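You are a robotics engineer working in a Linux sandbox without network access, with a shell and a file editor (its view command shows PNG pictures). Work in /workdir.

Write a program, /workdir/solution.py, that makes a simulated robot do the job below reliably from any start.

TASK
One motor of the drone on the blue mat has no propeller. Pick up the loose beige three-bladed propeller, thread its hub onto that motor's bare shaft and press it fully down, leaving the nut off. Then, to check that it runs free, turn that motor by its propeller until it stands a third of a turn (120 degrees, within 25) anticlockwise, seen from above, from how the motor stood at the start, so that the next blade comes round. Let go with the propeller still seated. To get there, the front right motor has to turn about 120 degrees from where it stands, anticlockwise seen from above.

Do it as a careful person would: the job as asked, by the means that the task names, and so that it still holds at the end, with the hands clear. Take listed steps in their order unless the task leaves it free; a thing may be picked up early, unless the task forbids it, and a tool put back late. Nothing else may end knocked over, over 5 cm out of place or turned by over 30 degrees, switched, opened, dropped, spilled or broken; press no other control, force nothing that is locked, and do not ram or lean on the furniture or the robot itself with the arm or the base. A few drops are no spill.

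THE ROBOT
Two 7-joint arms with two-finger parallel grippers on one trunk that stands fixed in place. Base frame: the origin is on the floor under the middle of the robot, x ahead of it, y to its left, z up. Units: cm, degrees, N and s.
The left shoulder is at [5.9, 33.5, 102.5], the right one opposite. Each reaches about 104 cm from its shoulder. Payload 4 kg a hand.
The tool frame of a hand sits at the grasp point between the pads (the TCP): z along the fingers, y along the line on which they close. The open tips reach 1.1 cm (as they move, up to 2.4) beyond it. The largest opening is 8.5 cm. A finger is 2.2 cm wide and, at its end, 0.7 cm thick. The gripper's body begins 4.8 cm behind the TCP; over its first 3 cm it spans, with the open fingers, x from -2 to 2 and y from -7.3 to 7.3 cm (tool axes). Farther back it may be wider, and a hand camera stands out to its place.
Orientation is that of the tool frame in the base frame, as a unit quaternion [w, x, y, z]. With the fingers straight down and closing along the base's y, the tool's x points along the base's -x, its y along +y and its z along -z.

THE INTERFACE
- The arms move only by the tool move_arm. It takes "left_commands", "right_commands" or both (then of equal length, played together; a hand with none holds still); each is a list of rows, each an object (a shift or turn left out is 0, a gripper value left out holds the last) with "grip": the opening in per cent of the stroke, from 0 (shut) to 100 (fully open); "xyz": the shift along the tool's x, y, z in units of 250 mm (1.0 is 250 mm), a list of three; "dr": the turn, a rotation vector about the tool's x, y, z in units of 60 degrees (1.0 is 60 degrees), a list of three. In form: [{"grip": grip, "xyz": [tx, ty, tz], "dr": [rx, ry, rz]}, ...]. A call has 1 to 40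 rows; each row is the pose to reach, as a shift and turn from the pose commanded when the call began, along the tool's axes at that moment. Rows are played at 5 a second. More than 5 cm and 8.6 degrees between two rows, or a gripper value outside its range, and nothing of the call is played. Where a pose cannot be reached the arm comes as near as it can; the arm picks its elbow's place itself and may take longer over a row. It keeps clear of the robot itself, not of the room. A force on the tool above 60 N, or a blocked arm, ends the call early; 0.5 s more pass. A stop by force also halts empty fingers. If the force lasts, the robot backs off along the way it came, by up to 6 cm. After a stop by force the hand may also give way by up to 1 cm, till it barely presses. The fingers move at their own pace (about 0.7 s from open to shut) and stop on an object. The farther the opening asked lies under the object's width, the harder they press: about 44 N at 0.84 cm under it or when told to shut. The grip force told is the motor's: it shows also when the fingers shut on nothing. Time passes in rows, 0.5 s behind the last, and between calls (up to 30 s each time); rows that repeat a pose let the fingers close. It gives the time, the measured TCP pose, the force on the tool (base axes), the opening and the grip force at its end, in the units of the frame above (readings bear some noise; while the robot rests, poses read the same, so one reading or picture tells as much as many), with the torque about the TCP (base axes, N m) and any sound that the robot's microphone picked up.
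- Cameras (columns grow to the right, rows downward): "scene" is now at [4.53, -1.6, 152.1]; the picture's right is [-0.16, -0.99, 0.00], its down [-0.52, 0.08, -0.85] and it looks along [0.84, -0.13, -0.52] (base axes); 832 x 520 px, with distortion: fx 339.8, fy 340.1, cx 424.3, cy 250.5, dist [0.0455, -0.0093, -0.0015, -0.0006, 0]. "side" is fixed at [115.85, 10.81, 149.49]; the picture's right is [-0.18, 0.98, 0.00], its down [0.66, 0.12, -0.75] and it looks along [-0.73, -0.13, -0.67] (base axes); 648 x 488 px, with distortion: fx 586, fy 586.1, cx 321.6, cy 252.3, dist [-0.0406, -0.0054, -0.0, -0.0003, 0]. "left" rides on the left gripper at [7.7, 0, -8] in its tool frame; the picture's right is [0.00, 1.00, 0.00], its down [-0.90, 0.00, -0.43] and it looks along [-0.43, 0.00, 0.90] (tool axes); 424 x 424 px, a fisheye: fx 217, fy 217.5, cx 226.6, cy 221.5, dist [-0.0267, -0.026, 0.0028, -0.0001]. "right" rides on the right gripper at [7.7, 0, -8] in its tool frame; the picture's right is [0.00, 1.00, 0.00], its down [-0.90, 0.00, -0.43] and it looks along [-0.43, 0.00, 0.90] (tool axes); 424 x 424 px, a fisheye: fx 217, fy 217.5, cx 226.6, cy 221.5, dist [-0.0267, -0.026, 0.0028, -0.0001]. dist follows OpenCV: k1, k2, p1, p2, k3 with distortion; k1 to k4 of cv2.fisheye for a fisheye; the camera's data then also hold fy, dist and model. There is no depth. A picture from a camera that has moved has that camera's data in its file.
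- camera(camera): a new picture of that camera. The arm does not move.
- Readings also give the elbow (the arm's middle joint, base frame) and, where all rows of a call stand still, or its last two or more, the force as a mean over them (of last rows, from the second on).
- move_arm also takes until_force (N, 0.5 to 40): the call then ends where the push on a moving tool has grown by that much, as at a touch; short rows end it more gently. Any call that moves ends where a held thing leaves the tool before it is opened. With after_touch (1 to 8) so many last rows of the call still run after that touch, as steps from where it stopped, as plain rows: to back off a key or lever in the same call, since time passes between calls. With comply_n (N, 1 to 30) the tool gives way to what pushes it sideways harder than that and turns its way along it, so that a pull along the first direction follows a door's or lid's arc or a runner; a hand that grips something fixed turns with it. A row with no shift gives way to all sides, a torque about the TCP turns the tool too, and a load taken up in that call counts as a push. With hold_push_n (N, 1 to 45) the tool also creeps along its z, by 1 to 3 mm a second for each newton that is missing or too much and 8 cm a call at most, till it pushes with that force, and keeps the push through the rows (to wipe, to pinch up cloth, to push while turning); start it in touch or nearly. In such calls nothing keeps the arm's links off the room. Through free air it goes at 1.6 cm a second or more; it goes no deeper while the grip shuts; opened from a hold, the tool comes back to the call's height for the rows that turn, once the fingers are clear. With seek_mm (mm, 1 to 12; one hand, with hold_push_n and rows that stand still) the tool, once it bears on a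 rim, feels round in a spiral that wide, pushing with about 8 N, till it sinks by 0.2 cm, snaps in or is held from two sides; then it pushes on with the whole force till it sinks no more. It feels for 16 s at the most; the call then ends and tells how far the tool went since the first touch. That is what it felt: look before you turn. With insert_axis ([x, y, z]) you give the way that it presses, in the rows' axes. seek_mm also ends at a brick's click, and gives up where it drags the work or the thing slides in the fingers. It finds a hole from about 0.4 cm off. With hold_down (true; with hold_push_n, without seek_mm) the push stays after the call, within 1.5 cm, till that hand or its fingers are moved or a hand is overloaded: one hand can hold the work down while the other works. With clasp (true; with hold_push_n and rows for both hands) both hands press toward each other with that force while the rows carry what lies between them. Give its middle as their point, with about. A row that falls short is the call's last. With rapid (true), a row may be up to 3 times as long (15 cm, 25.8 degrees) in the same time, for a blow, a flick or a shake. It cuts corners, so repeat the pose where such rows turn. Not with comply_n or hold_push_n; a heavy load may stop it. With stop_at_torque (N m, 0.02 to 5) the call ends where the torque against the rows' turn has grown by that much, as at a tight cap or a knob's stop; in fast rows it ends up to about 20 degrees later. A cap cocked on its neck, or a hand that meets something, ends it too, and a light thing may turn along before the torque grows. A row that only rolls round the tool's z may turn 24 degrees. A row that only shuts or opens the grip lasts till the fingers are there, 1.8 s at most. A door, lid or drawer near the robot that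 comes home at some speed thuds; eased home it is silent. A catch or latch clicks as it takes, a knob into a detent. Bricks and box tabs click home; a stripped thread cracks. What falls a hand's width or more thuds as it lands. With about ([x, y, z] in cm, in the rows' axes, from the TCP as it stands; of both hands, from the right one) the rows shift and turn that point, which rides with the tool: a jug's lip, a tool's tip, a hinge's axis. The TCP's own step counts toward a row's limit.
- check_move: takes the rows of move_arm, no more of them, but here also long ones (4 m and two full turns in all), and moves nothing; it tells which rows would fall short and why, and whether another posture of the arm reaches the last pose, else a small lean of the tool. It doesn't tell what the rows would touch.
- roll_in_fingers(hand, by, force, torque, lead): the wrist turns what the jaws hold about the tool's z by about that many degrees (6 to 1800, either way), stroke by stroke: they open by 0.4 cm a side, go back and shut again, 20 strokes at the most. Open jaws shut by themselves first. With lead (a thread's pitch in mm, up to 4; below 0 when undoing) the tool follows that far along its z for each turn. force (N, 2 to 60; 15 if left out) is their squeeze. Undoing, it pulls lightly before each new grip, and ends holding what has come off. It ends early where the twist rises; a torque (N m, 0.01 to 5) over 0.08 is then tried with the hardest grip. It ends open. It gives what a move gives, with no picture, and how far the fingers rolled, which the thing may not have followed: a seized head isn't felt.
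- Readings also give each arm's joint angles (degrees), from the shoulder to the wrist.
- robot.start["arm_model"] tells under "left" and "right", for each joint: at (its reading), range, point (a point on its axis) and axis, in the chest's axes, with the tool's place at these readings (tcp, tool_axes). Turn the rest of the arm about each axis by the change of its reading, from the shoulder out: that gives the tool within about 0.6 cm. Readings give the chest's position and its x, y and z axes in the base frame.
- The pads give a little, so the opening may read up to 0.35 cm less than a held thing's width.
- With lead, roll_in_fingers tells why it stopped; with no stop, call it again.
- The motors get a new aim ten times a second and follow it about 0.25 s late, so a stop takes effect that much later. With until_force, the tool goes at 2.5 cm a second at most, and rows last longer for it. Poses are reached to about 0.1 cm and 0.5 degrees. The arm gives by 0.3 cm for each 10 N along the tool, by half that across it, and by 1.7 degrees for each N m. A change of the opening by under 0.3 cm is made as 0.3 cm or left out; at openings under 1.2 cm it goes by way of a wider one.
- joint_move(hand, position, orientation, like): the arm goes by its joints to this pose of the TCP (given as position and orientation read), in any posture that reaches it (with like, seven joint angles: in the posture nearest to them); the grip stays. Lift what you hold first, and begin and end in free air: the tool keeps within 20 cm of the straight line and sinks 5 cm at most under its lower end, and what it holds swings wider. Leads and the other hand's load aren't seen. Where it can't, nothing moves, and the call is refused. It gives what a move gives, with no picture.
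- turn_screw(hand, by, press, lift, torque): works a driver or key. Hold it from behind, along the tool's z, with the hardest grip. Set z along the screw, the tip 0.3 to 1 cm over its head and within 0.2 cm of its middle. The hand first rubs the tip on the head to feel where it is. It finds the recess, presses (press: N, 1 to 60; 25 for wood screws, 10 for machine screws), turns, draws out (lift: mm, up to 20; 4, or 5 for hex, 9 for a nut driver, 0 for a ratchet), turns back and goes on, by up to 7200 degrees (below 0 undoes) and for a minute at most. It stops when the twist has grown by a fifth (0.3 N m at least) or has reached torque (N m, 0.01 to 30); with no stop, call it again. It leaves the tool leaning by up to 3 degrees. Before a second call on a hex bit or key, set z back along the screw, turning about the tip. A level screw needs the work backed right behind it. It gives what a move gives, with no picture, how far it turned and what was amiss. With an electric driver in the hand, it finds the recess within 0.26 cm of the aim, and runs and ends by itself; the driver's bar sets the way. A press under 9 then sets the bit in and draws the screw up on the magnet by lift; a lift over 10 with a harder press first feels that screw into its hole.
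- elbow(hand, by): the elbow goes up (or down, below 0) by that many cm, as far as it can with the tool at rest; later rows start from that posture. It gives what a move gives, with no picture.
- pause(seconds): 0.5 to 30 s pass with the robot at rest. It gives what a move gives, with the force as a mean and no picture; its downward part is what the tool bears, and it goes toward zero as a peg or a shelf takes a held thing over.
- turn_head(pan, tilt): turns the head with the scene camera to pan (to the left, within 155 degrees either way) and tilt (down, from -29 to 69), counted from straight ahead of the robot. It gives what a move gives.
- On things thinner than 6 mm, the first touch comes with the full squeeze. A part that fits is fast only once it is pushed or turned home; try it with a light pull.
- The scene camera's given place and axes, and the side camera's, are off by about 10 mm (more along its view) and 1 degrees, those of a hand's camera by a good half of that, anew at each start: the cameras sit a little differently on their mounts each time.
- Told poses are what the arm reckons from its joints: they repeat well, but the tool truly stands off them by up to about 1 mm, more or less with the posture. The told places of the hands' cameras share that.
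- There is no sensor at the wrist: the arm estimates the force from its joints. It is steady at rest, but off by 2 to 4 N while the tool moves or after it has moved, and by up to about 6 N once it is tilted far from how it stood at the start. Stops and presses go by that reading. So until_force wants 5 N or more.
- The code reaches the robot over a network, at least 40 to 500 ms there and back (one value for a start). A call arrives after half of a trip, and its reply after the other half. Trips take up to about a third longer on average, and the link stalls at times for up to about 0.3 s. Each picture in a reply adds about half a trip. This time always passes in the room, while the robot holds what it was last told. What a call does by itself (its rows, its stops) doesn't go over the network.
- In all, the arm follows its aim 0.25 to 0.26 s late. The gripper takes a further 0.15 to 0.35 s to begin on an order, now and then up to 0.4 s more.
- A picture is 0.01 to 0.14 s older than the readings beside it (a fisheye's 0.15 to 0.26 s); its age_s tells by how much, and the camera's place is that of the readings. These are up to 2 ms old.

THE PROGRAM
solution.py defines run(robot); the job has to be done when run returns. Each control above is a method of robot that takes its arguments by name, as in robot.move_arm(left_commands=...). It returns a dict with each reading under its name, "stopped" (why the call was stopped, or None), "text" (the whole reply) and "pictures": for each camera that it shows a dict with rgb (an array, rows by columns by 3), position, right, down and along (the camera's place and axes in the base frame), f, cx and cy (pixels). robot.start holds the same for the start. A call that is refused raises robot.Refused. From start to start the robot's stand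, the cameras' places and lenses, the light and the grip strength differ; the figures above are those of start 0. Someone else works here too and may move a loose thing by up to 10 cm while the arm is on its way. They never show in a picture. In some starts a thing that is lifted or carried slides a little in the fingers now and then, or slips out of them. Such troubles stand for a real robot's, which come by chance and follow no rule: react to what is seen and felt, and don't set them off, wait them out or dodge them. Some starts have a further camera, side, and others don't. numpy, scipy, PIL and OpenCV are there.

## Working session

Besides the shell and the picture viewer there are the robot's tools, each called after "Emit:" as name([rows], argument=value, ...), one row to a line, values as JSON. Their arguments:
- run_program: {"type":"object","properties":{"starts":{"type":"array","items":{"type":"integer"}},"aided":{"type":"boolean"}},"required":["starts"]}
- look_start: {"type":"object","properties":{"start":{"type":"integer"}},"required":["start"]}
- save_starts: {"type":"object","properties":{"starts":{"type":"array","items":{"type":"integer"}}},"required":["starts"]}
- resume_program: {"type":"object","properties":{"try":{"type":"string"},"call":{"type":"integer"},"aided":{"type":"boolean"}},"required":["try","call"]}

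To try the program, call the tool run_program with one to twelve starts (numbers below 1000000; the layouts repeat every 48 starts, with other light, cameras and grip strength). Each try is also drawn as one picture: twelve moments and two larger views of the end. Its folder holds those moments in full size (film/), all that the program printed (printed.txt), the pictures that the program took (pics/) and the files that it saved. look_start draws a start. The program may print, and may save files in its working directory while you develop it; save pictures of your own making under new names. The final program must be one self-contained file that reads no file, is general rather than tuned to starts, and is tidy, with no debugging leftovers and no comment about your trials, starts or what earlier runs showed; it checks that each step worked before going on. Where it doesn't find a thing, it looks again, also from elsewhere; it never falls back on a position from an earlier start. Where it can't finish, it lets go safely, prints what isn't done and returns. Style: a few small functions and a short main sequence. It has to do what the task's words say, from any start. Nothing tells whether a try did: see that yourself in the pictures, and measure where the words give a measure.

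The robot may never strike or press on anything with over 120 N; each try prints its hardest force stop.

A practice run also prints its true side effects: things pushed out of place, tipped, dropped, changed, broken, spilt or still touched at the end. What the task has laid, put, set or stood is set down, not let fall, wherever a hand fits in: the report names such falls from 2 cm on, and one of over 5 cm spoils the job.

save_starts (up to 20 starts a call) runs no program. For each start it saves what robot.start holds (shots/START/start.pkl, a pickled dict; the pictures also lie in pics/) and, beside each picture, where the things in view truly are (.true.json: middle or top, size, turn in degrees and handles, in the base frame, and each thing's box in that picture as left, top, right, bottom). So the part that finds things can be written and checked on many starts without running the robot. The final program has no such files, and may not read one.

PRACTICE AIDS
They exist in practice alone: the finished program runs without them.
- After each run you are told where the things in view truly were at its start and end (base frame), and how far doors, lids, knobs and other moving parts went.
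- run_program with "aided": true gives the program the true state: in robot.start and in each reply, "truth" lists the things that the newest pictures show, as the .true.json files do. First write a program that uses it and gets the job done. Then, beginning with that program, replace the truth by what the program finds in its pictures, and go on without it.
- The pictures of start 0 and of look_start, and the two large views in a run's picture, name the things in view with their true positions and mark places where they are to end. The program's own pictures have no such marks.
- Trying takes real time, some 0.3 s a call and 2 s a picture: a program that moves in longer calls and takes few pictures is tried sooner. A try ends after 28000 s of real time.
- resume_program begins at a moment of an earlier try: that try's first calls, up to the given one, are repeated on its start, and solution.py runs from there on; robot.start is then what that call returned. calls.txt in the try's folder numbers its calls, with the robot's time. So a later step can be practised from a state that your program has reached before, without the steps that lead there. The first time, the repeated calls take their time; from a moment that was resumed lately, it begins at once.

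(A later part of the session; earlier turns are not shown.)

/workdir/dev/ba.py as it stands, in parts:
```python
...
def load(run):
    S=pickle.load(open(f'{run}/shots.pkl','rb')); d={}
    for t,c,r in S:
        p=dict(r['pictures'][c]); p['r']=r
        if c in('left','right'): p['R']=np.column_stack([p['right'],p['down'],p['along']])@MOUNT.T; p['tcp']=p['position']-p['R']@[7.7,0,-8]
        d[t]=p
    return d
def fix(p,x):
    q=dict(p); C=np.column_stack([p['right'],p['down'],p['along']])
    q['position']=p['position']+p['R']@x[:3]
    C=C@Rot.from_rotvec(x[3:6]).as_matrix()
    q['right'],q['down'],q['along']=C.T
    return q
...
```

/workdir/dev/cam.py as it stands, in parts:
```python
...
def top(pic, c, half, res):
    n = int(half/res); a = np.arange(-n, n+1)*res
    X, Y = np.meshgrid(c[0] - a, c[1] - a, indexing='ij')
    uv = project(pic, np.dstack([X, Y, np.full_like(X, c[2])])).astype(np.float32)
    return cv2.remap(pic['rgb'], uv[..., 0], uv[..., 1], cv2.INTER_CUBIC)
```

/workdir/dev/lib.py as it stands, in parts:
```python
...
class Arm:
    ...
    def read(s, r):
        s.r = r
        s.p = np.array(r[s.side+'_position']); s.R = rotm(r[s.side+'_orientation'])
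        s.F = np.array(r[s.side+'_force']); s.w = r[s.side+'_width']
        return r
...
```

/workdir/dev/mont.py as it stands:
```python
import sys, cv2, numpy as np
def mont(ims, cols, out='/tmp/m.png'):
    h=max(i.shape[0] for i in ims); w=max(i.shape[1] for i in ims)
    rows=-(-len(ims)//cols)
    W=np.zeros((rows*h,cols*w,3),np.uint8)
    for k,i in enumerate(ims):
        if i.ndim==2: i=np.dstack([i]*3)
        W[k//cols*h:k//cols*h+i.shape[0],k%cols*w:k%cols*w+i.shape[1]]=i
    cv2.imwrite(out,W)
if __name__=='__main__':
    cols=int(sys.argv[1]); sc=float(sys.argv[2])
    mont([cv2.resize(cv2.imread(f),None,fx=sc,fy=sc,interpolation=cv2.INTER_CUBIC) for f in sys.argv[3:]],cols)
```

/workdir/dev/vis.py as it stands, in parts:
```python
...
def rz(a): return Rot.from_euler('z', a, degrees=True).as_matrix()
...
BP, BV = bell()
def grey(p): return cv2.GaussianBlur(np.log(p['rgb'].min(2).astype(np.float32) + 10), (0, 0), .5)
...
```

```bash
cd /workdir; nproc; free -g; python3 -c "import cv2,scipy,numpy;print(cv2.__version__,scipy.__version__,numpy.__version__)"; cat solution.py | tail -150
```

```text
2
               total        used        free      shared  buff/cache   available
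Mem:               3           0           3           0           0           3
Swap:              0           0           0
4.12.0 1.16.1 2.3.5
import pickle
import numpy as np, cv2
from scipy.spatial.transform import Rotation as Rot

UP = np.array([0, 0, 1.0])
def rotm(q): return Rot.from_quat([q[1], q[2], q[3], q[0]]).as_matrix()
def quat(R):
    x, y, z, w = Rot.from_matrix(R).as_quat(); return [w, x, y, z]
def lean(az, tilt, flip=True):
    a, t = np.radians(az), np.radians(tilt)
    h = np.array([np.cos(a), np.sin(a), 0])
    z = h*np.sin(t) - UP*np.cos(t)
    x = (h*np.cos(t) + UP*np.sin(t)) * (1 if flip else -1)
    return np.column_stack([x, np.cross(z, x), z])

class Arm:
    def __init__(s, robot, side):
        s.robot, s.side = robot, side
        s.read(robot.start); s.log = []
    def read(s, r):
        s.r = r
        s.p = np.array(r[s.side+'_position']); s.R = rotm(r[s.side+'_orientation'])
        s.F = np.array(r[s.side+'_force']); s.w = r[s.side+'_width']
        return r
    def rows(s, poses, grip=None):
        out = []
        for p, R in poses:
            row = {'xyz': (s.R.T @ (p - s.p) / 25).tolist(), 'dr': (np.degrees(Rot.from_matrix(s.R.T @ R).as_rotvec()) / 60).tolist()}
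            if grip is not None: row['grip'] = grip
            out.append(row)
        return out
    def play(s, rows, **kw):
        return s.read(s.robot.move_arm(**{s.side+'_commands': rows}, **kw))
    def go(s, p, R=None, grip=None, step=3.0, turn=7.0, hold=0, **kw):
        p = np.array(p, float); R = s.R if R is None else R
        rv = Rot.from_matrix(s.R.T @ R).as_rotvec()
        n = int(max(1, np.ceil(np.linalg.norm(p - s.p)/step), np.ceil(np.degrees(np.linalg.norm(rv))/turn)))
        poses = [(s.p + (p - s.p)*k/n, s.R @ Rot.from_rotvec(rv*k/n).as_matrix()) for k in range(1, n+1)]
        poses += poses[-1:]*hold
        return s.play(s.rows(poses, grip), **kw)
    def grip(s, g, n=1):
        return s.play([{'grip': g}]*n)
    def say(s, tag=''):
        r = s.r
        print(tag, s.side, 't', r['time'], 'p', s.p, 'F', s.F, 'M', r[s.side+'_moment'], 'w', s.w, 'ff', r[s.side+'_finger_force'], 'q', r[s.side+'_joint angles'], 'stop', r['stopped'])

SHOTS = []
def shot(robot, cam, tag):
    r = robot.camera(camera=cam)
    SHOTS.append((tag, cam, r))
    pickle.dump(SHOTS, open('shots.pkl', 'wb'))
    return r
def thing(r, name, near=None):
    c = [t for t in r.get('truth', []) if t['name'] == name]
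    if near is not None: c = [t for t in c if np.linalg.norm(np.array(t['centre'][:2]) - near[:2]) < 12]
    return c[0] if c else None
import numpy as np, cv2, pickle
def project(pic, P):
    d = np.asarray(P, float) - pic['position']
    x, y, z = d @ pic['right'], d @ pic['down'], d @ pic['along']
    k = pic['dist']
    if pic['model'] == 'fisheye':
        r = np.hypot(x, y) + 1e-12; t = np.arctan2(r, z)
        s = t*(1 + k[0]*t**2 + k[1]*t**4 + k[2]*t**6 + k[3]*t**8)/r
        u, v = x*s, y*s
    else:
        x, y = x/z, y/z; r2 = x*x + y*y
        s = 1 + k[0]*r2 + k[1]*r2**2 + k[4]*r2**3
        u = x*s + 2*k[2]*x*y + k[3]*(r2 + 2*x*x); v = y*s + k[2]*(r2 + 2*y*y) + 2*k[3]*x*y
    return np.stack([pic['f']*u + pic['cx'], pic['fy']*v + pic['cy']], -1)
def top(pic, c, half, res):
    n = int(half/res); a = np.arange(-n, n+1)*res
    X, Y = np.meshgrid(c[0] - a, c[1] - a, indexing='ij')
    uv = project(pic, np.dstack([X, Y, np.full_like(X, c[2])])).astype(np.float32)
    return cv2.remap(pic['rgb'], uv[..., 0], uv[..., 1], cv2.INTER_CUBIC)
from scipy.optimize import minimize
from scipy.ndimage import map_coordinates
_a = np.radians(25.5)
MOUNT = np.array([[0, 1, 0], [-np.cos(_a), 0, -np.sin(_a)], [-np.sin(_a), 0, np.cos(_a)]]).T
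def fix(p, x):
    q = dict(p); C = np.column_stack([p['right'], p['down'], p['along']])
    q['position'] = p['position'] + C @ MOUNT.T @ x[:3]
    q['right'], q['down'], q['along'] = (C @ Rot.from_rotvec(x[3:6]).as_matrix()).T
    return q
def heading(a):
    a = np.radians(a); return np.stack([np.cos(a), np.sin(a), 0*a], -1)
def rz(a): return Rot.from_euler('z', a, degrees=True).as_matrix()
def outline():
    r = np.linspace(.9, 6.3, 28); R = [.75, 1.3, 2.2, 3, 4, 5, 6.4]
    lo = np.interp(r, R, [-.26, -.44, -.67, -.65, -.54, -.38, -.13]); hi = np.interp(r, R, [.29, .47, .67, .72, .71, .65, .46])
    P = [np.column_stack([r, lo, 0*r]), np.column_stack([r, hi, 0*r]), [[6.52, y, 0] for y in (0, .1, .2, .3)], .675*heading(np.arange(30, 91, 10.)), .22*heading(np.arange(0, 120, 15.))]
    N = [np.tile([0, -1, 0], (28, 1)), np.tile([0, 1, 0], (28, 1)), np.tile([1, 0, 0], (4, 1)), heading(np.arange(30, 91, 10.)), -heading(np.arange(0, 120, 15.))]
    P, N = np.vstack(P), np.vstack(N)
    return np.vstack([P @ rz(a).T for a in (0, 120, 240)]), np.vstack([N @ rz(a).T for a in (0, 120, 240)])
PP, PN = outline()
def pale(p): return cv2.GaussianBlur(p['rgb'][..., :2].min(2).astype(np.float32), (0, 0), .7)
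def sample(p, im, P):
    uv = project(p, P); return map_coordinates(im, [uv[..., 1], uv[..., 0]], order=1)
def fit_prop(pics, pose, free, sel=slice(None), gaps=(.25, .08)):
    ims = [pale(p) for p in pics]; pose = np.array(pose, float); sc = np.array([.15, .15, .3, 3, 3, 3])[free]
    for gap in gaps:
        def cost(d):
            x = pose.copy(); x[free] += d*sc
            R = Rot.from_euler('ZYX', x[3:], degrees=True).as_matrix()
            return -np.mean([sample(p, im, (PP - gap*PN)[sel] @ R.T + x[:3]) - sample(p, im, (PP + gap*PN)[sel] @ R.T + x[:3]) for p, im in zip(pics, ims)])
        n = len(free)
        s = minimize(cost, np.zeros(n), method='Nelder-Mead', options=dict(initial_simplex=np.vstack([np.zeros(n), np.eye(n)]), xatol=.01, fatol=.01))
        pose[free] += s.x*sc
    return pose, -s.fun
def bell():
    a = np.arange(-1.3, 1.31, .05); X, Y = np.meshgrid(a, a); r = np.hypot(X, Y); keep = (r > .5) & (r < 1.3)
    X, Y, r = X[keep], Y[keep], r[keep]
    off = abs(r*np.sin((np.arctan2(Y, X) + np.pi/6) % (np.pi/3) - np.pi/6))
    d = np.minimum(abs(off - .215), abs(r - 1.27))
    return np.column_stack([X, Y, 0*X]), np.exp(-(d/.11)**2)
BP, BV = bell()
def grey(p): return cv2.GaussianBlur(np.log(p['rgb'].min(2).astype(np.float32) + 10), (0, 0), .5)
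def fit_motor(pics, pose, free):
    ims = [grey(p) for p in pics]; pose = np.array(pose, float); sc = np.array([.1, .1, .2, 4])[free]
    def cost(d):
        x = pose.copy(); x[free] += d*sc
        return -np.mean([np.corrcoef(sample(p, im, BP @ rz(x[3]).T + x[:3]), BV)[0, 1] for p, im in zip(pics, ims)])
    n = len(free)
    s = minimize(cost, np.zeros(n), method='Nelder-Mead', options=dict(initial_simplex=np.vstack([np.zeros(n), np.eye(n)]), xatol=.01, fatol=.001))
    pose[free] += s.x*sc
    return pose, -s.fun
np.set_printoptions(precision=2, suppress=True, linewidth=200)
def run(robot):
    A = Arm.__new__(Arm); A.robot, A.side = robot, 'right'; A.read(robot.pause(seconds=.5))
    def shift(ds, **kw): return A.play(A.rows([(A.p + d, A.R) for d in ds]), **kw)
    def test(name, steps, rows=1, **kw):
        E = []
        for d in steps:
            d = np.array(d, float); shift([d*k/rows for k in range(1, rows + 1)] + [d]*kw.get('hold', 0)); test.c = test.c + d; E.append(A.p - test.c)
        print(name); print(np.int32(np.round(np.array(E).T*100)))
    test.c = A.p.copy()
    test('still', [[0, 0, 0]]*5)
    test('down', [[0, 0, -.1]]*10)
    test('x', [[.03, 0, 0]]*10)
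    test('y', [[0, .03, 0]]*10)
    test('hop', [[0, 0, .5], [0, 0, -.5]]*5, 5)
    test('hop hold', [[0, 0, .5], [0, 0, -.5]]*5, 5, hold=5)
    E = []
    for k in range(5): A.read(robot.pause(seconds=1)); E.append(A.p - test.c)
    print(np.int32(np.round(np.array(E).T*100)))
```

```bash
cd /workdir; cat dev/e1.py | head -60; echo ------; cat dev/e7.py; echo ------; cat dev/e8.py; echo -----; cat dev/e9.py
```

```text
def run(robot):
    print(robot.start['truth'] if 'truth' in robot.start else None)
    A = Arm(robot, 'right'); L = Arm(robot, 'left')
    P = np.array([67.3, 4.5, 80.4]); M = np.array([80.3, -8, 83.1])
    r = A.go([48, -18, 108], lean(90, 0))
    print(r['text'], list(r['pictures']), r.keys()); A.say()
    A.go([55, -10, 104], lean(10, 20)); A.say()
    R = lean(0, 35)
    for h in (16, 8, 4):
        A.go(P + [-1, 0, h], R); A.say(h)
        r = shot(robot, 'right', f'prop{h}')
    print(r['text'], r.get('truth'))
    A.grip(16); A.say()
    shot(robot, 'right', 'prop closed')
    A.grip(100)
    A.go(P + [-1, 0, 14], R)
    R = lean(20, 35)
    for h in (14, 8, 4):
        A.go(M + [-1, 0, h], R); A.say(h)
        r = shot(robot, 'right', f'motor{h}')
    A.go(M + [-8, -8, 18], R)
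    L.go(P + [-6, 5, 14], lean(-30, 25, False)); L.say()
    L.go(P + [1, 0, 5], lean(-30, 30, False)); L.say()
    shot(robot, 'left', 'propside')
    L.go(P + [-1, 0, 14], lean(-30, 30, False)); L.say()
    A.go(M + [-18, -18, 22], R)
    L.go(M + [-1, 1, 10], lean(-30, 35, False)); L.say()
    L.go(M + [-1, 1, 4], lean(-30, 35, False)); L.say()
    shot(robot, 'left', 'motorside')
------
X0 = np.array([-0.15, 0.27, -0.325, *np.radians([-0.48, 0.56, 0.05])])
CORNER = np.array([-1.1, 0, 2.35])
np.set_printoptions(precision=2, suppress=True)
HELD = (abs(PP[:, 1]) < .45) | (PP[:, 0] > 2.2)
def run(robot):
    A = Arm(robot, 'right')
    def see(tag): 
        r = shot(robot, 'right', tag)
        c = [t for t in r['truth'] if t['name'] == 'propeller' and t['centre'][0] < 86 and t['centre'][1] > -15]
        m = thing(r, 'front right motor')
        see.t = (c and (c[0]['yaw'], c[0]['tilt']), m and (m['centre'], m['now']))
        return fix(r['pictures']['right'], X0)
    def inhand(tag, az):
        c = A.p + A.R @ CORNER
        pose, s = fit_prop([see(tag)], [*(c + [0, 0, .15]), az - 9, 0, 0], [0, 1, 3], HELD)
        print('  ', tag, 'w', A.w, 'hub-corner', (rz(-az) @ (pose[:3] - c))[:2], 'yaw', round(pose[3] - az, 1), 'sc', round(s), see.t)
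        return pose
    az = 11; R = lean(az, 35); M = np.array([80.18, -7.96, 83.5, 40])
    for d in ([0, .1], [0, -.1], [.1, 0], [-.1, 0], [0, .17], [-.17, 0], [0, -.17], [.17, 0], [0, .25], [-.25, 0]):
        hub = inhand('over', az); off = hub[:3] - A.p
        for k in range(5):
            A.go(M[:3] + [*d, 2.3] - off, R, step=.3, hold=1)
            if np.linalg.norm((A.p + off - M[:3])[:2] - d) < .035: break
        F0 = A.F; e0 = A.p + off - M[:3]
        A.go(A.p - [0, 0, .9], R, step=.05, hold=1, until_force=5)
        print(d, e0, A.p + off - M[:3], A.F - F0, A.w, A.r['stopped'])
        A.go(A.p + [0, 0, 1.1], R, step=.2)
------
X0 = np.array([-0.15, 0.27, -0.325, *np.radians([-0.48, 0.56, 0.05])])
CORNER = np.array([-1.1, 0, 2.35])
np.set_printoptions(precision=2, suppress=True)
HELD = (abs(PP[:, 1]) < .45) | (PP[:, 0] > 2.2)
def run(robot):
    A = Arm(robot, 'right'); L = Arm(robot, 'left')
    def see(tag): 
        r = shot(robot, 'right', tag)
        c = [t for t in r['truth'] if t['name'] == 'propeller' and t['centre'][0] < 86 and t['centre'][1] > -15]
        see.t = c and (c[0]['yaw'], c[0]['tilt'], c[0]['centre'][2])
        return fix(r['pictures']['right'], X0)
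    def inhand(tag, az):
        c = A.p + A.R @ CORNER; pic = see(tag)
        pose, s = max((fit_prop([pic], [*(c + [0, 0, .15]), az - o, 0, 0], [0, 1, 3], HELD) for o in (5, 20)), key=lambda x: x[1])
        print('  ', tag, 'w', A.w, (rz(-az) @ (pose[:3] - c))[:2], 'yaw', round(pose[3] - az, 1), 'sc', round(s), 'true', see.t[:2], 'dz', round(see.t[2] - c[2], 2))
        return pose
    def shift(ds, **kw): return A.play(A.rows([(A.p + d, A.R) for d in ds]), **kw)
    L.go([38, 38, 110])
    A.go([48, -18, 108], lean(90, 0))
    A.go([55, -10, 104], lean(20, 20))
    pose = np.array([65.95, 4.72, 80.4, 3, 0, 0]); M = np.array([80.18, -7.96, 83.5]); H = np.array([62, 0, 80.4])
    for k, (off, h, put) in enumerate([(0, .25, 3), (9, .35, 3), (21, .25, 3), (21, .35, 65), (9, .25, 3), (9, .25, 3), (0, .25, 3), (18, .25, 65), (9, .25, 3), (9, .25, 3), (0, .25, 3), (18, .25, 3)]):
        R = lean(pose[3], 35)
        A.go(pose[:3] + [0, 0, 2.5] - R @ CORNER, R, grip=50, hold=2)
        pic = see('above')
        pose, s = max((fit_prop([pic], pose + [0, 0, 0, a, 0, 0], [0, 1, 3], gaps=(.5, .25, .08)) for a in (-20, 0, 20)), key=lambda x: x[1]); print(k, off, h, pose[:4], round(s))
        az = pose[3] + off; R = lean(az, 35); e = heading(az)
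        c = pose[:3].copy(); c[2] = 80 + h
        A.go(c + .5*e + [0, 0, 1] - R @ CORNER, R, grip=19, hold=2)
        A.go(c + .5*e - R @ CORNER, R, step=.3, hold=2, until_force=6)
        A.go(c - .25*e - R @ CORNER, R, step=.08, hold=1)
        A.grip(0, 3)
        A.go(A.p + [0, 0, 7], step=1.5); az = 11; R = lean(az, 35)
        A.go(M + [-4, 4, 3.5] - R @ CORNER, R, hold=2)
        hub = inhand('before', az); o = hub[:3] - A.p; back = A.p.copy()
        for d in ([.17, 0], [0, .2], [-.17, 0]) if k not in (4, 8) else ():
            A.go(M + [*d, 2.7] - o, R, hold=1)
            shift([[0, 0, -z] for z in np.arange(.05, 1, .05)], until_force=5); shift([[0, 0, -.08], [.03, .03, -.08], [-.03, .03, -.08], [0, 0, .6]])
        A.go(back, R, hold=2); hub = inhand('after', az)
        R = lean(put + az - hub[3], 35)
        A.go(H + [0, 0, 5] - R @ CORNER, R); A.go(H + [0, 0, .3] - R @ CORNER, R, step=1); A.go(H + [0, 0, -.1] - R @ CORNER, R, step=.1, hold=1, until_force=6)
        A.grip(24, 2); pose = np.array([*H, put if put < 60 else put - 120, 0, 0])
        A.go(A.p + [.3, 0, 2])
-----
X0 = np.array([-0.15, 0.27, -0.325, *np.radians([-0.48, 0.56, 0.05])])
CORNER = np.array([-1.1, 0, 2.35])
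np.set_printoptions(precision=2, suppress=True)
HELD = (abs(PP[:, 1]) < .45) | (PP[:, 0] > 2.2)
def run(robot):
    A = Arm.__new__(Arm); A.robot, A.side = robot, 'right'; A.read(robot.pause(seconds=.5))
    def see(tag): 
        r = shot(robot, 'right', tag)
        c = [t for t in r['truth'] if t['name'] == 'propeller' and t['centre'][0] < 86 and t['centre'][1] > -15]
        m = thing(r, 'front right motor')
        see.t = (c and (c[0]['yaw'], c[0]['tilt']), m and (m['centre'], m['now']))
        return fix(r['pictures']['right'], X0)
    az = 11; R = lean(az, 35); M = np.array([80.18, -7.96, 83.5, 40])
    for d in ([0, 0], [0, .12], [.12, 0], [-.15, -.1], [0, -.25], [-.25, 0.1]):
        pics = []; offs = []
        for sy in (-1, 1):
            A.go(M[:3] + rz(az) @ [-3, 3*sy, 3.5] - R @ CORNER, R, hold=2); pics.append(see(f'm{sy}'))
            c = A.p + A.R @ CORNER
            pose, s = fit_prop(pics[-1:], [*(c + [-.2, 0, .1]), az - 22, 0, 0], [0, 1, 3], HELD); offs.append(pose[:3] - A.p)
        M, s2 = max((fit_motor(pics, [*M[:3], a], [0, 1, 2, 3]) for a in range(0, 60, 10)), key=lambda x: x[1])
        print('hand', A.w, rz(-az) @ (pose[:3] - c), offs[1] - offs[0], round(pose[3] - az), round(s), 'motor', M, round(s2, 2), see.t)
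        off = offs[1]
        A.go(M[:3] + [*d, 3] - off, R, hold=1); A.go(M[:3] + [*d, 2.4] - off, R, hold=1); e0 = A.p + off - M[:3]; t0 = A.r['time']
        r = A.play([{}]*3, hold_push_n=5, seek_mm=4, insert_axis=(A.R.T @ -UP).tolist())
        print(d, e0, A.p + off - M[:3], A.F, round(r['time'] - t0), r['stopped'], r['text'][:r['text'].find('time:')], r['text'][r['text'].find('head pan'):][28:])
        A.go(A.p + [0, 0, 2.5], A.R, step=.3)
```

View /workdir/start0/pics/000_scene.png

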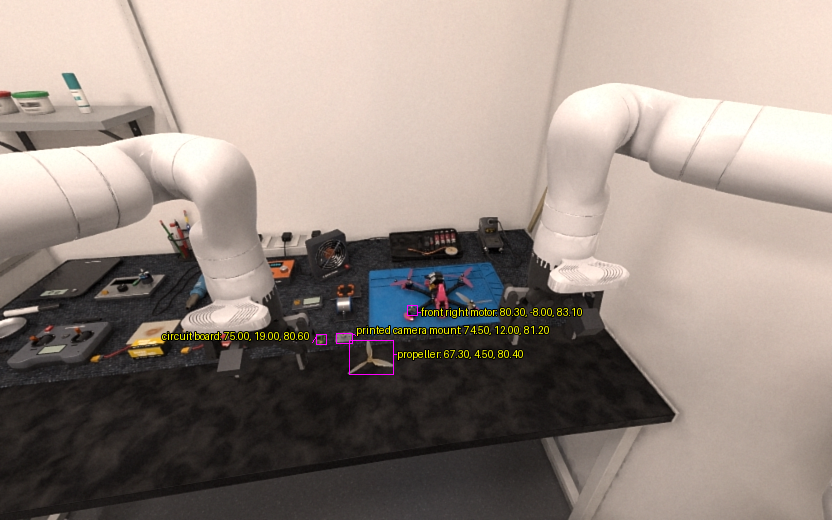

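```bash
cd /workdir; cat dev/e2.py; ls runs/005_start0 runs/005_start0/pics | head -40; cat runs/005_start0/pics/*1_right.json | head -c 1500; echo; cat dev/e5.py; echo ----; cat dev/e6.py
```

```text
def run(robot):
    A = Arm(robot, 'right')
    M = np.array(thing(robot.start, 'front right motor')['centre'])
    P = M + [-14.3, 12.7, -2.7]
    A.go([48, -18, 108], lean(90, 0))
    A.go([55, -10, 104], lean(20, 20))
    C = (M + P)/2
    def view(tag, p, az, tilt, roll=0, grip=None):
        A.go(p, lean(az, tilt) @ Rot.from_euler('z', roll, degrees=True).as_matrix(), grip=grip, hold=2); A.say(tag)
        shot(robot, 'right', tag)
    view('c0', C + [-3, 0, 16], 25, 35)
    view('c1', C + [-3, 0, 16], 25, 35, 50)
    view('c2', C + [-3, 0, 16], 25, 35, -50)
    view('c3', C + [-3, 0, 12], 25, 20)
    view('c4', C + [3, 0, 12], 25, 55)
    view('c5', C + [0, 0, 12], -15, 40)
    view('c6', C + [0, 0, 12], 60, 40)
    view('p0', P + [0, 0, 5], 0, 35)
    view('p1', P + [0, 5, 5], 0, 35)
    view('p2', P + [0, -5, 5], 0, 35)
    view('p3', P + [5, 0, 6], 0, 35)
    view('b0', M + [3, 6, 8], 0, 35)
    view('b1', M + [3, 6, 8], 0, 35, grip=40)
    view('b2', M + [3, 6, 8], 0, 35, grip=16)
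    view('b3', M + [3, 6, 8], 0, 35, grip=0)
    view('m0', M + [0, 0, 5], 0, 35, grip=100)
    view('m1', M + [-3, 0, 5], 0, 35)
    view('m2', M + [-3, 4, 5], 0, 35)
    view('m3', M + [-7, 0, 5], 0, 35)
runs/005_start0:
calls.txt
film
film.png
pics
printed.txt
shots.pkl
solution.py

runs/005_start0/pics:
000_left.json
000_left.png
000_right.json
000_right.png
000_scene.json
000_scene.png
000_side.json
000_side.png
005_right.json
005_right.png
008_right.json
008_right.png
010_right.json
010_right.png
013_right.json
013_right.png
015_right.json
015_right.png
018_right.json
018_right.png
020_right.json
020_right.png
023_right.json
023_right.png
025_right.json
025_right.png
028_right.json
028_right.png
030_right.json
030_right.png

X0 = np.array([-0.15, 0.27, -0.325, *np.radians([-0.48, 0.56, 0.05])])
CORNER = np.array([-1.1, 0, 2.35])
np.set_printoptions(precision=2, suppress=True)
HELD = (abs(PP[:, 1]) < .45) | (PP[:, 0] > 2.2)
def run(robot):
    A = Arm(robot, 'right'); L = Arm(robot, 'left')
    def see(tag): 
        r = shot(robot, 'right', tag)
        c = [t for t in r['truth'] if t['name'] == 'propeller' and t['centre'][0] < 86 and t['centre'][1] > -15]
        m = thing(r, 'front right motor')
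        see.t = (c and (c[0]['centre'], c[0]['yaw'], c[0]['tilt'], c[0]['foot_top_z']), m and (m['centre'], m['now']))
        return fix(r['pictures']['right'], X0)
    def inhand(tag, az):
        c = A.p + A.R @ CORNER
        pose, s = fit_prop([see(tag)], [*(c + [0, 0, .15]), az - 9, 0, 0], [0, 1, 3], HELD)
        print('  ', tag, 'w', A.w, 'hub-corner', (rz(-az) @ (pose[:3] - c))[:2], 'yaw', round(pose[3] - az, 1), 'sc', round(s), see.t)
        return pose
    L.go([52, 30, 100], lean(-60, 30, False))
    A.go([48, -18, 108], lean(90, 0))
    A.go([55, -10, 104], lean(20, 20))
    pose = np.array([65.95, 4.72, 80.4, 3, 0, 0])
    R = lean(11, 35)
    A.go(pose[:3] + [0, 0, 2.5] - R @ CORNER, R, grip=50, hold=2)
    pose, s = fit_prop([see('above')], pose, [0, 1, 3])
    az = pose[3] + 8; R = lean(az, 35); e = heading(az)
    c = pose[:3].copy(); c[2] = 80.25
    A.go(c + .5*e + [0, 0, 1] - R @ CORNER, R, grip=19, hold=2)
    A.go(c + .5*e - R @ CORNER, R, step=.3, hold=2, until_force=6)
    A.go(c - .25*e - R @ CORNER, R, step=.08, hold=1)
    A.grip(0, 3); inhand('grip', az)
    A.go(A.p + [0, 0, 8], step=1.5); inhand('lift', az)
    M = np.array([80.3, -8, 83.6, 37]); pics = []
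    for sy in (1, -1):
        A.go(M[:3] + rz(az) @ [-3, 3*sy, 3.5] - R @ CORNER, R, hold=2); pics.append(see(f'm{sy}'))
    M, s = max((fit_motor(pics, [*M[:3], a], [0, 1, 2, 3]) for a in range(0, 60, 10)), key=lambda x: x[1]); print('motor', M, s)
    L.go([74, 8, 95], lean(-60, 45, False)); L.go([77.5, -1.5, 88], lean(-65, 50, False))
    A.go(M[:3] + [0, 0, 3] - R @ CORNER, R, hold=2)
    hub = inhand('over', az); off = hub[:3] - A.p
    for z in (2.5, 2.2, 2.0, 1.8, 1.6, 1.4, 1.2, 1.0, .8, .6, .5, .4):
        A.go(M[:3] + [0, 0, z] - off, R, step=.1, hold=2, until_force=12)
        print(z, A.p + off - M[:3], A.F, A.w, A.r['stopped'], [l for l in A.r['text'].split('\n') if 'sound' in l])
        if z in (2.2, 1.6, 1.0, .4) or A.r['stopped']: inhand(f'z{z}', az); shot(robot, 'left', f'side{z}')
        if A.r['stopped']: break
----
X0 = np.array([-0.15, 0.27, -0.325, *np.radians([-0.48, 0.56, 0.05])])
CORNER = np.array([-1.1, 0, 2.35])
np.set_printoptions(precision=2, suppress=True)
def run(robot):
    A = Arm(robot, 'right'); L = Arm(robot, 'left')
    def see(tag): 
        r = shot(robot, 'right', tag)
        c = [t for t in r['truth'] if t['name'] == 'propeller' and t['centre'][0] < 88 and t['centre'][1] > -15]
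        m = thing(r, 'front right motor')
        print(tag, c and (c[0]['centre'], c[0]['yaw'], c[0]['tilt'], c[0]['foot_top_z']), m and (m['centre'], m['now']))
        return fix(r['pictures']['right'], X0)
    R = lean(11, 35); M = np.array([80.18, -7.96, 83.5, 40])
    A.grip(20, 2); see('open')
    A.go(A.p + [.3, 0, 0]); A.go(A.p + [0, 0, 3], step=1)
    A.grip(60, 2)
    pic = see('up'); pose, s = fit_prop([pic], [*M[:2], 84.1, 0, 0, 0], [0, 1, 3]); print(pose, s, fit_motor([pic], M, [0, 1, 3]))
    A.grip(10, 2); print(A.w)
    A.go(np.array([*pose[:2], 85]) - R @ CORNER, R, hold=2)
    for z in (84.7, 84.5, 84.3, 84.1, 83.9, 83.7):
        A.go(np.array([*pose[:2], z]) - R @ CORNER, R, step=.1, hold=2); print(z, A.p + A.R @ CORNER, A.F)
    see('pressed'); shot(robot, 'left', 'pressside')
    A.go(A.p + [0, 0, 3], step=1, grip=10); A.grip(60, 2)
    pic = see('up2'); pose, s = fit_prop([pic], [*M[:2], 84.1, 0, 0, 0], [0, 1, 3]); print(pose, s, fit_motor([pic], M, [0, 1, 3]))
    at = lambda a, z: np.array([*pose[:2], z]) + 4*heading(pose[3] + a) - R @ CORNER
    A.go(at(-35, 86), R, grip=0); A.go(at(-35, 83.6), R, step=1, until_force=6)
    for a0 in (-35, 0, 35, 70):
        A.play(A.rows([(at(a, 83.6), R) for a in np.arange(a0 + 5, a0 + 36, 5)])); print(A.F)
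        see(f'turn{a0+35}')
    robot.pause(seconds=2); see('wait')
    A.go(at(90, 83.6), R); A.go(at(90, 87), R); A.go(np.array([*pose[:2], 87.5]) - R @ CORNER, R, grip=60, hold=3)
    pic = see('up3'); pose, s = max((fit_prop([pic], [*M[:2], 84.1, a, 0, 0], [0, 1, 3]) for a in range(0, 120, 10)), key=lambda x: x[1]); print(pose, s)
    print(max((fit_motor([pic], [*M[:3], a], [0, 1, 3]) for a in range(0, 60, 10)), key=lambda x: x[1]))cat: 'runs/005_start0/pics/*1_right.json': No such file or directory
```

```bash
cd /workdir; python3 - <<'E'
import pickle,numpy as np
np.set_printoptions(precision=1,suppress=True)
for s in list(range(0,12))+[20,33,47,48,59]:
    d=pickle.load(open(f'shots/{s}/start.pkl','rb'))
    print(s,np.array(d['left_position']),np.array(d['right_position']),np.array(d['right_orientation']),d['head pan, tilt'],list(d['pictures']))
print(d.keys())
E
du -sh runs; df -h /workdir | tail -1
```

```text
0 [ 42.5  17.6 109. ] [ 38.9 -24.6 113.3] [0. 0. 1. 0.] [-9.0, 31.6] ['scene', 'right', 'left', 'side']
1 [ 35.5  12.6 116.2] [ 34.4 -15.3 116.1] [ 0.  0.  1. -0.] [-10.7, 37.2] ['scene', 'right', 'left', 'side']
2 [ 42.7  17.1 110.5] [ 33.6 -16.8 118.1] [0. 0. 1. 0.] [-6.0, 50.7] ['scene', 'right', 'left', 'side']
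3 [ 35.6  12.1 117.9] [ 39.  -24.4 118.9] [0. 0. 1. 0.] [8.6, 56.6] ['scene', 'right', 'left', 'side']
4 [ 44.6  11.4 112.1] [ 42.6 -17.4 110.8] [0. 0. 1. 0.] [-0.3, 38.8] ['scene', 'right', 'left', 'side']
5 [ 42.4  17.9 108.2] [ 41.1 -20.5 110.2] [ 0. -0.  1.  0.] [-1.7, 50.5] ['scene', 'right', 'left', 'side']
6 [ 42.6  17.2 111.1] [ 40.5 -21.8 109.5] [0. 0. 1. 0.] [1.5, 48.8] ['scene', 'right', 'left', 'side']
7 [ 42.   18.8 114.4] [ 42.3 -18.  115.3] [0. 0. 1. 0.] [19.1, 47.8] ['scene', 'right', 'left', 'side']
8 [ 44.9   9.8 111.1] [ 40.2 -22.4 110.8] [0. 0. 1. 0.] [-4.0, 33.6] ['scene', 'right', 'left', 'side']
9 [ 42.2  18.2 115.6] [ 38.7 -24.8 116.7] [-0. -0.  1.  0.] [8.5, 44.0] ['scene', 'right', 'left', 'side']
10 [ 35.5  12.6 115.8] [ 34.5 -14.9 119. ] [ 0. -0.  1.  0.] [-11.1, 39.2] ['scene', 'right', 'left', 'side']
11 [ 35.3  12.9 116.5] [ 42.6 -17.2 112.3] [0. 0. 1. 0.] [-5.9, 28.1] ['scene', 'right', 'left', 'side']
20 [ 36.4   9.7 114. ] [ 33.5 -17.2 117.7] [0. 0. 1. 0.] [-20.9, 51.8] ['scene', 'right', 'left', 'side']
33 [ 43.4  15.3 110.2] [ 40.2 -22.2 116. ] [0. 0. 1. 0.] [13.7, 39.6] ['scene', 'right', 'left', 'side']
47 [ 35.7  11.9 117.8] [ 40.9 -21.1 111.1] [0. 0. 1. 0.] [2.4, 34.2] ['scene', 'right', 'left', 'side']
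48 [ 42.8  16.8 108.1] [ 42.4 -17.7 111.7] [0. 0. 1. 0.] [-21.3, 35.9] ['scene', 'right', 'left', 'side']
59 [ 42.1  18.5 109.7] [ 42.1 -18.3 110.4] [0. 0. 1. 0.] [4.8, 49.5] ['scene', 'right', 'left', 'side']
dict_keys(['stopped', 'text', 'time', 'left_position', 'left_orientation', 'left_force', 'left_moment', 'left_width', 'left_finger_force', 'left_joint angles', 'left_elbow', 'right_position', 'right_orientation', 'right_force', 'right_moment', 'right_width', 'right_finger_force', 'right_joint angles', 'right_elbow', 'chest position', 'chest axes', 'head pan, tilt', 'pictures', 'arm_model'])
261M	runs
/dev/vda        252G  2.0G   80G   3% /
```

```bash
cd /workdir; cat > dev/t1.py <<'E'
import sys; sys.path.insert(0,'/workdir/dev')
import pickle, time, numpy as np, cv2
from ba import load
from mont import mont
src=''.join(open(f'/workdir/dev/{f}.py').read() for f in ('lib','cam','vis')); exec(src)
np.set_printoptions(precision=2,suppress=True)
X=pickle.load(open('dev/X005.pkl','rb'))
Ms=[(80.3,-8),(80.3,-3),(75.3,-3),(75.3,-13),(75.3,-8)]
def stencil(P,V,res,half):
    n=int(half/res); T=np.zeros((2*n+1,)*2,np.float32); W=T.copy()
    i,j=np.int32(np.round(n-P[:,:2].T/res)); np.add.at(T,(i,j),V); np.add.at(W,(i,j),1)
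    return T/np.maximum(W,1), np.float32(W>0)
ims=[]
for s in range(5):
    d=load(f'runs/005_start{s}')
    ps=[fix(d[k],X[s]) for k in ('c0','c1','c2','c3','c4','c5','c6')]
    M=np.array([*Ms[s],83.5]); c=M+[4,-5,0]; res=.1; half=18
    t0=time.time(); maps=[]
    for p in ps:
        q=dict(p); q['rgb']=grey(p); im=top(q,c,half,res)
        best=[]
        for a in range(0,60,10):
            T,W=stencil(BP@rz(a).T,BV,res,1.45)
            best.append(np.nan_to_num(cv2.matchTemplate(im,T,cv2.TM_CCOEFF_NORMED,mask=W),nan=0,posinf=0,neginf=0).clip(0,1))
        maps.append(best)
    maps=np.array(maps)
    mm=np.array([[cv2.dilate(m,np.ones((3,3))) for m in v] for v in maps])
    for name,m in [(f'v{k}',maps[k].max(0)) for k in range(7)]+[('all',mm.mean(0).max(0))]:
        out=[]; m=m.copy()
        for k in range(3):
            i,j=np.unravel_index(m.argmax(),m.shape); out.append((np.round(c[:2]-(np.array([i,j])-(len(m)-1)/2)*res-M[:2],1).tolist(),round(float(m.max()),2))); cv2.circle(m,(int(j),int(i)),15,0,-1)
        print(s,name,out)
    print(time.time()-t0)
    ims.append(top(ps[0],c,half,res)[...,::-1])
mont(ims,3)
E
python3 dev/t1.py
```

```text
0 v0 [([-7.2, 9.8], 0.32), ([-7.2, -0.3], 0.31), ([6.3, 3.9], 0.31)]
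0 v1 [([-0.1, 0.1], 0.58), ([-7.2, -0.9], 0.35), ([19.0, -11.0], 0.33)]
0 v2 [([-7.7, -9.8], 0.32), ([0.5, 10.2], 0.32), ([-7.7, 3.5], 0.31)]
0 v3 [([-0.1, 0.0], 0.49), ([19.1, 0.7], 0.37), ([6.0, 8.4], 0.32)]
0 v4 [([-0.1, 0.0], 0.38), ([18.9, 0.5], 0.33), ([1.3, 2.2], 0.3)]
0 v5 [([-0.1, 0.0], 0.43), ([-7.0, -0.3], 0.33), ([-10.1, 3.1], 0.33)]
0 v6 [([-7.0, -0.2], 0.34), ([4.4, 10.9], 0.32), ([-9.4, -0.8], 0.31)]
0 all [([-0.2, 0.1], 0.33), ([19.0, 0.5], 0.27), ([-7.0, -0.2], 0.25)]
1.0397861003875732
1 v0 [([-7.1, -0.4], 0.37), ([-4.5, 6.6], 0.33), ([-7.2, 9.6], 0.32)]
1 v1 [([-0.1, 0.0], 0.57), ([1.3, 8.9], 0.35), ([-7.1, -1.1], 0.34)]
1 v2 [([-7.7, 5.7], 0.31), ([7.1, 7.4], 0.31), ([-10.2, 11.0], 0.3)]
1 v3 [([0.0, -0.1], 0.49), ([-6.8, 0.0], 0.33), ([6.0, 8.3], 0.32)]
1 v4 [([0.0, -0.1], 0.37), ([-6.9, -8.2], 0.36), ([-6.8, -0.4], 0.33)]
1 v5 [([0.0, -0.1], 0.5), ([7.2, -19.0], 0.36), ([-6.9, -0.4], 0.34)]
1 v6 [([-6.9, -0.2], 0.35), ([-4.3, 6.5], 0.32), ([-9.3, 10.5], 0.32)]
1 all [([-0.1, 0.0], 0.32), ([-6.9, -0.3], 0.27), ([19.1, 0.3], 0.24)]
0.9743919372558594
2 v0 [([0.0, 0.0], 0.5), ([1.3, 10.0], 0.34), ([-9.6, 10.6], 0.32)]
2 v1 [([0.0, 0.0], 0.62), ([1.3, 1.1], 0.35), ([19.5, 10.2], 0.34)]
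2 v2 [([-3.3, -21.5], 0.33), ([-10.2, 11.1], 0.31), ([0.4, 10.2], 0.3)]
2 v3 [([0.0, -0.1], 0.5), ([5.9, 8.5], 0.34), ([-12.4, 10.6], 0.33)]
2 v4 [([-0.1, -0.1], 0.51), ([19.0, 0.4], 0.34), ([-3.4, 7.2], 0.33)]
2 v5 [([0.0, 0.0], 0.53), ([-6.9, -0.3], 0.36), ([20.1, 10.8], 0.33)]
2 v6 [([-7.0, -0.2], 0.33), ([-4.5, 6.8], 0.32), ([-0.1, 1.5], 0.31)]
2 all [([0.0, -0.1], 0.43), ([-7.0, -0.2], 0.25), ([19.1, 0.4], 0.24)]
0.9669332504272461
3 v0 [([0.1, 0.0], 0.33), ([-6.9, -0.2], 0.33), ([-7.0, 9.8], 0.32)]
3 v1 [([0.2, 0.1], 0.57), ([19.9, 8.5], 0.37), ([-6.9, -1.0], 0.34)]
3 v2 [([-7.5, 0.3], 0.32), ([0.6, 10.1], 0.32), ([-10.0, 11.3], 0.31)]
3 v3 [([0.1, 0.1], 0.5), ([6.2, 8.6], 0.35), ([19.7, 2.2], 0.32)]
3 v4 [([0.1, 0.1], 0.43), ([-3.0, 7.2], 0.34), ([1.6, -20.3], 0.32)]
3 v5 [([0.1, 0.1], 0.44), ([-6.8, -0.2], 0.37), ([7.6, -18.8], 0.35)]
3 v6 [([-6.8, -0.1], 0.34), ([20.2, 0.2], 0.33), ([19.8, 9.6], 0.32)]
3 all [([0.1, 0.0], 0.35), ([-6.8, -0.1], 0.27), ([-6.9, 9.7], 0.25)]
0.9680261611938477
4 v0 [([0.1, 0.0], 0.34), ([-7.0, -0.3], 0.33), ([-7.0, -13.7], 0.32)]
4 v1 [([0.0, 0.0], 0.54), ([-7.0, -1.0], 0.33), ([-12.5, 9.8], 0.32)]
4 v2 [([10.6, -16.6], 0.33), ([-7.6, -9.7], 0.31), ([5.7, -18.5], 0.31)]
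4 v3 [([0.0, 0.0], 0.4), ([-6.7, 0.1], 0.35), ([-12.3, 10.7], 0.33)]
4 v4 [([0.0, 0.0], 0.38), ([2.8, -19.8], 0.35), ([19.1, 0.5], 0.32)]
4 v5 [([0.1, 0.0], 0.43), ([20.0, 9.9], 0.33), ([-9.9, 2.9], 0.33)]
4 v6 [([-6.8, -0.2], 0.34), ([-4.3, 6.8], 0.34), ([-7.0, 9.6], 0.32)]
4 all [([0.0, 0.1], 0.33), ([19.2, 0.4], 0.25), ([-6.9, -0.1], 0.25)]
0.952465295791626
```

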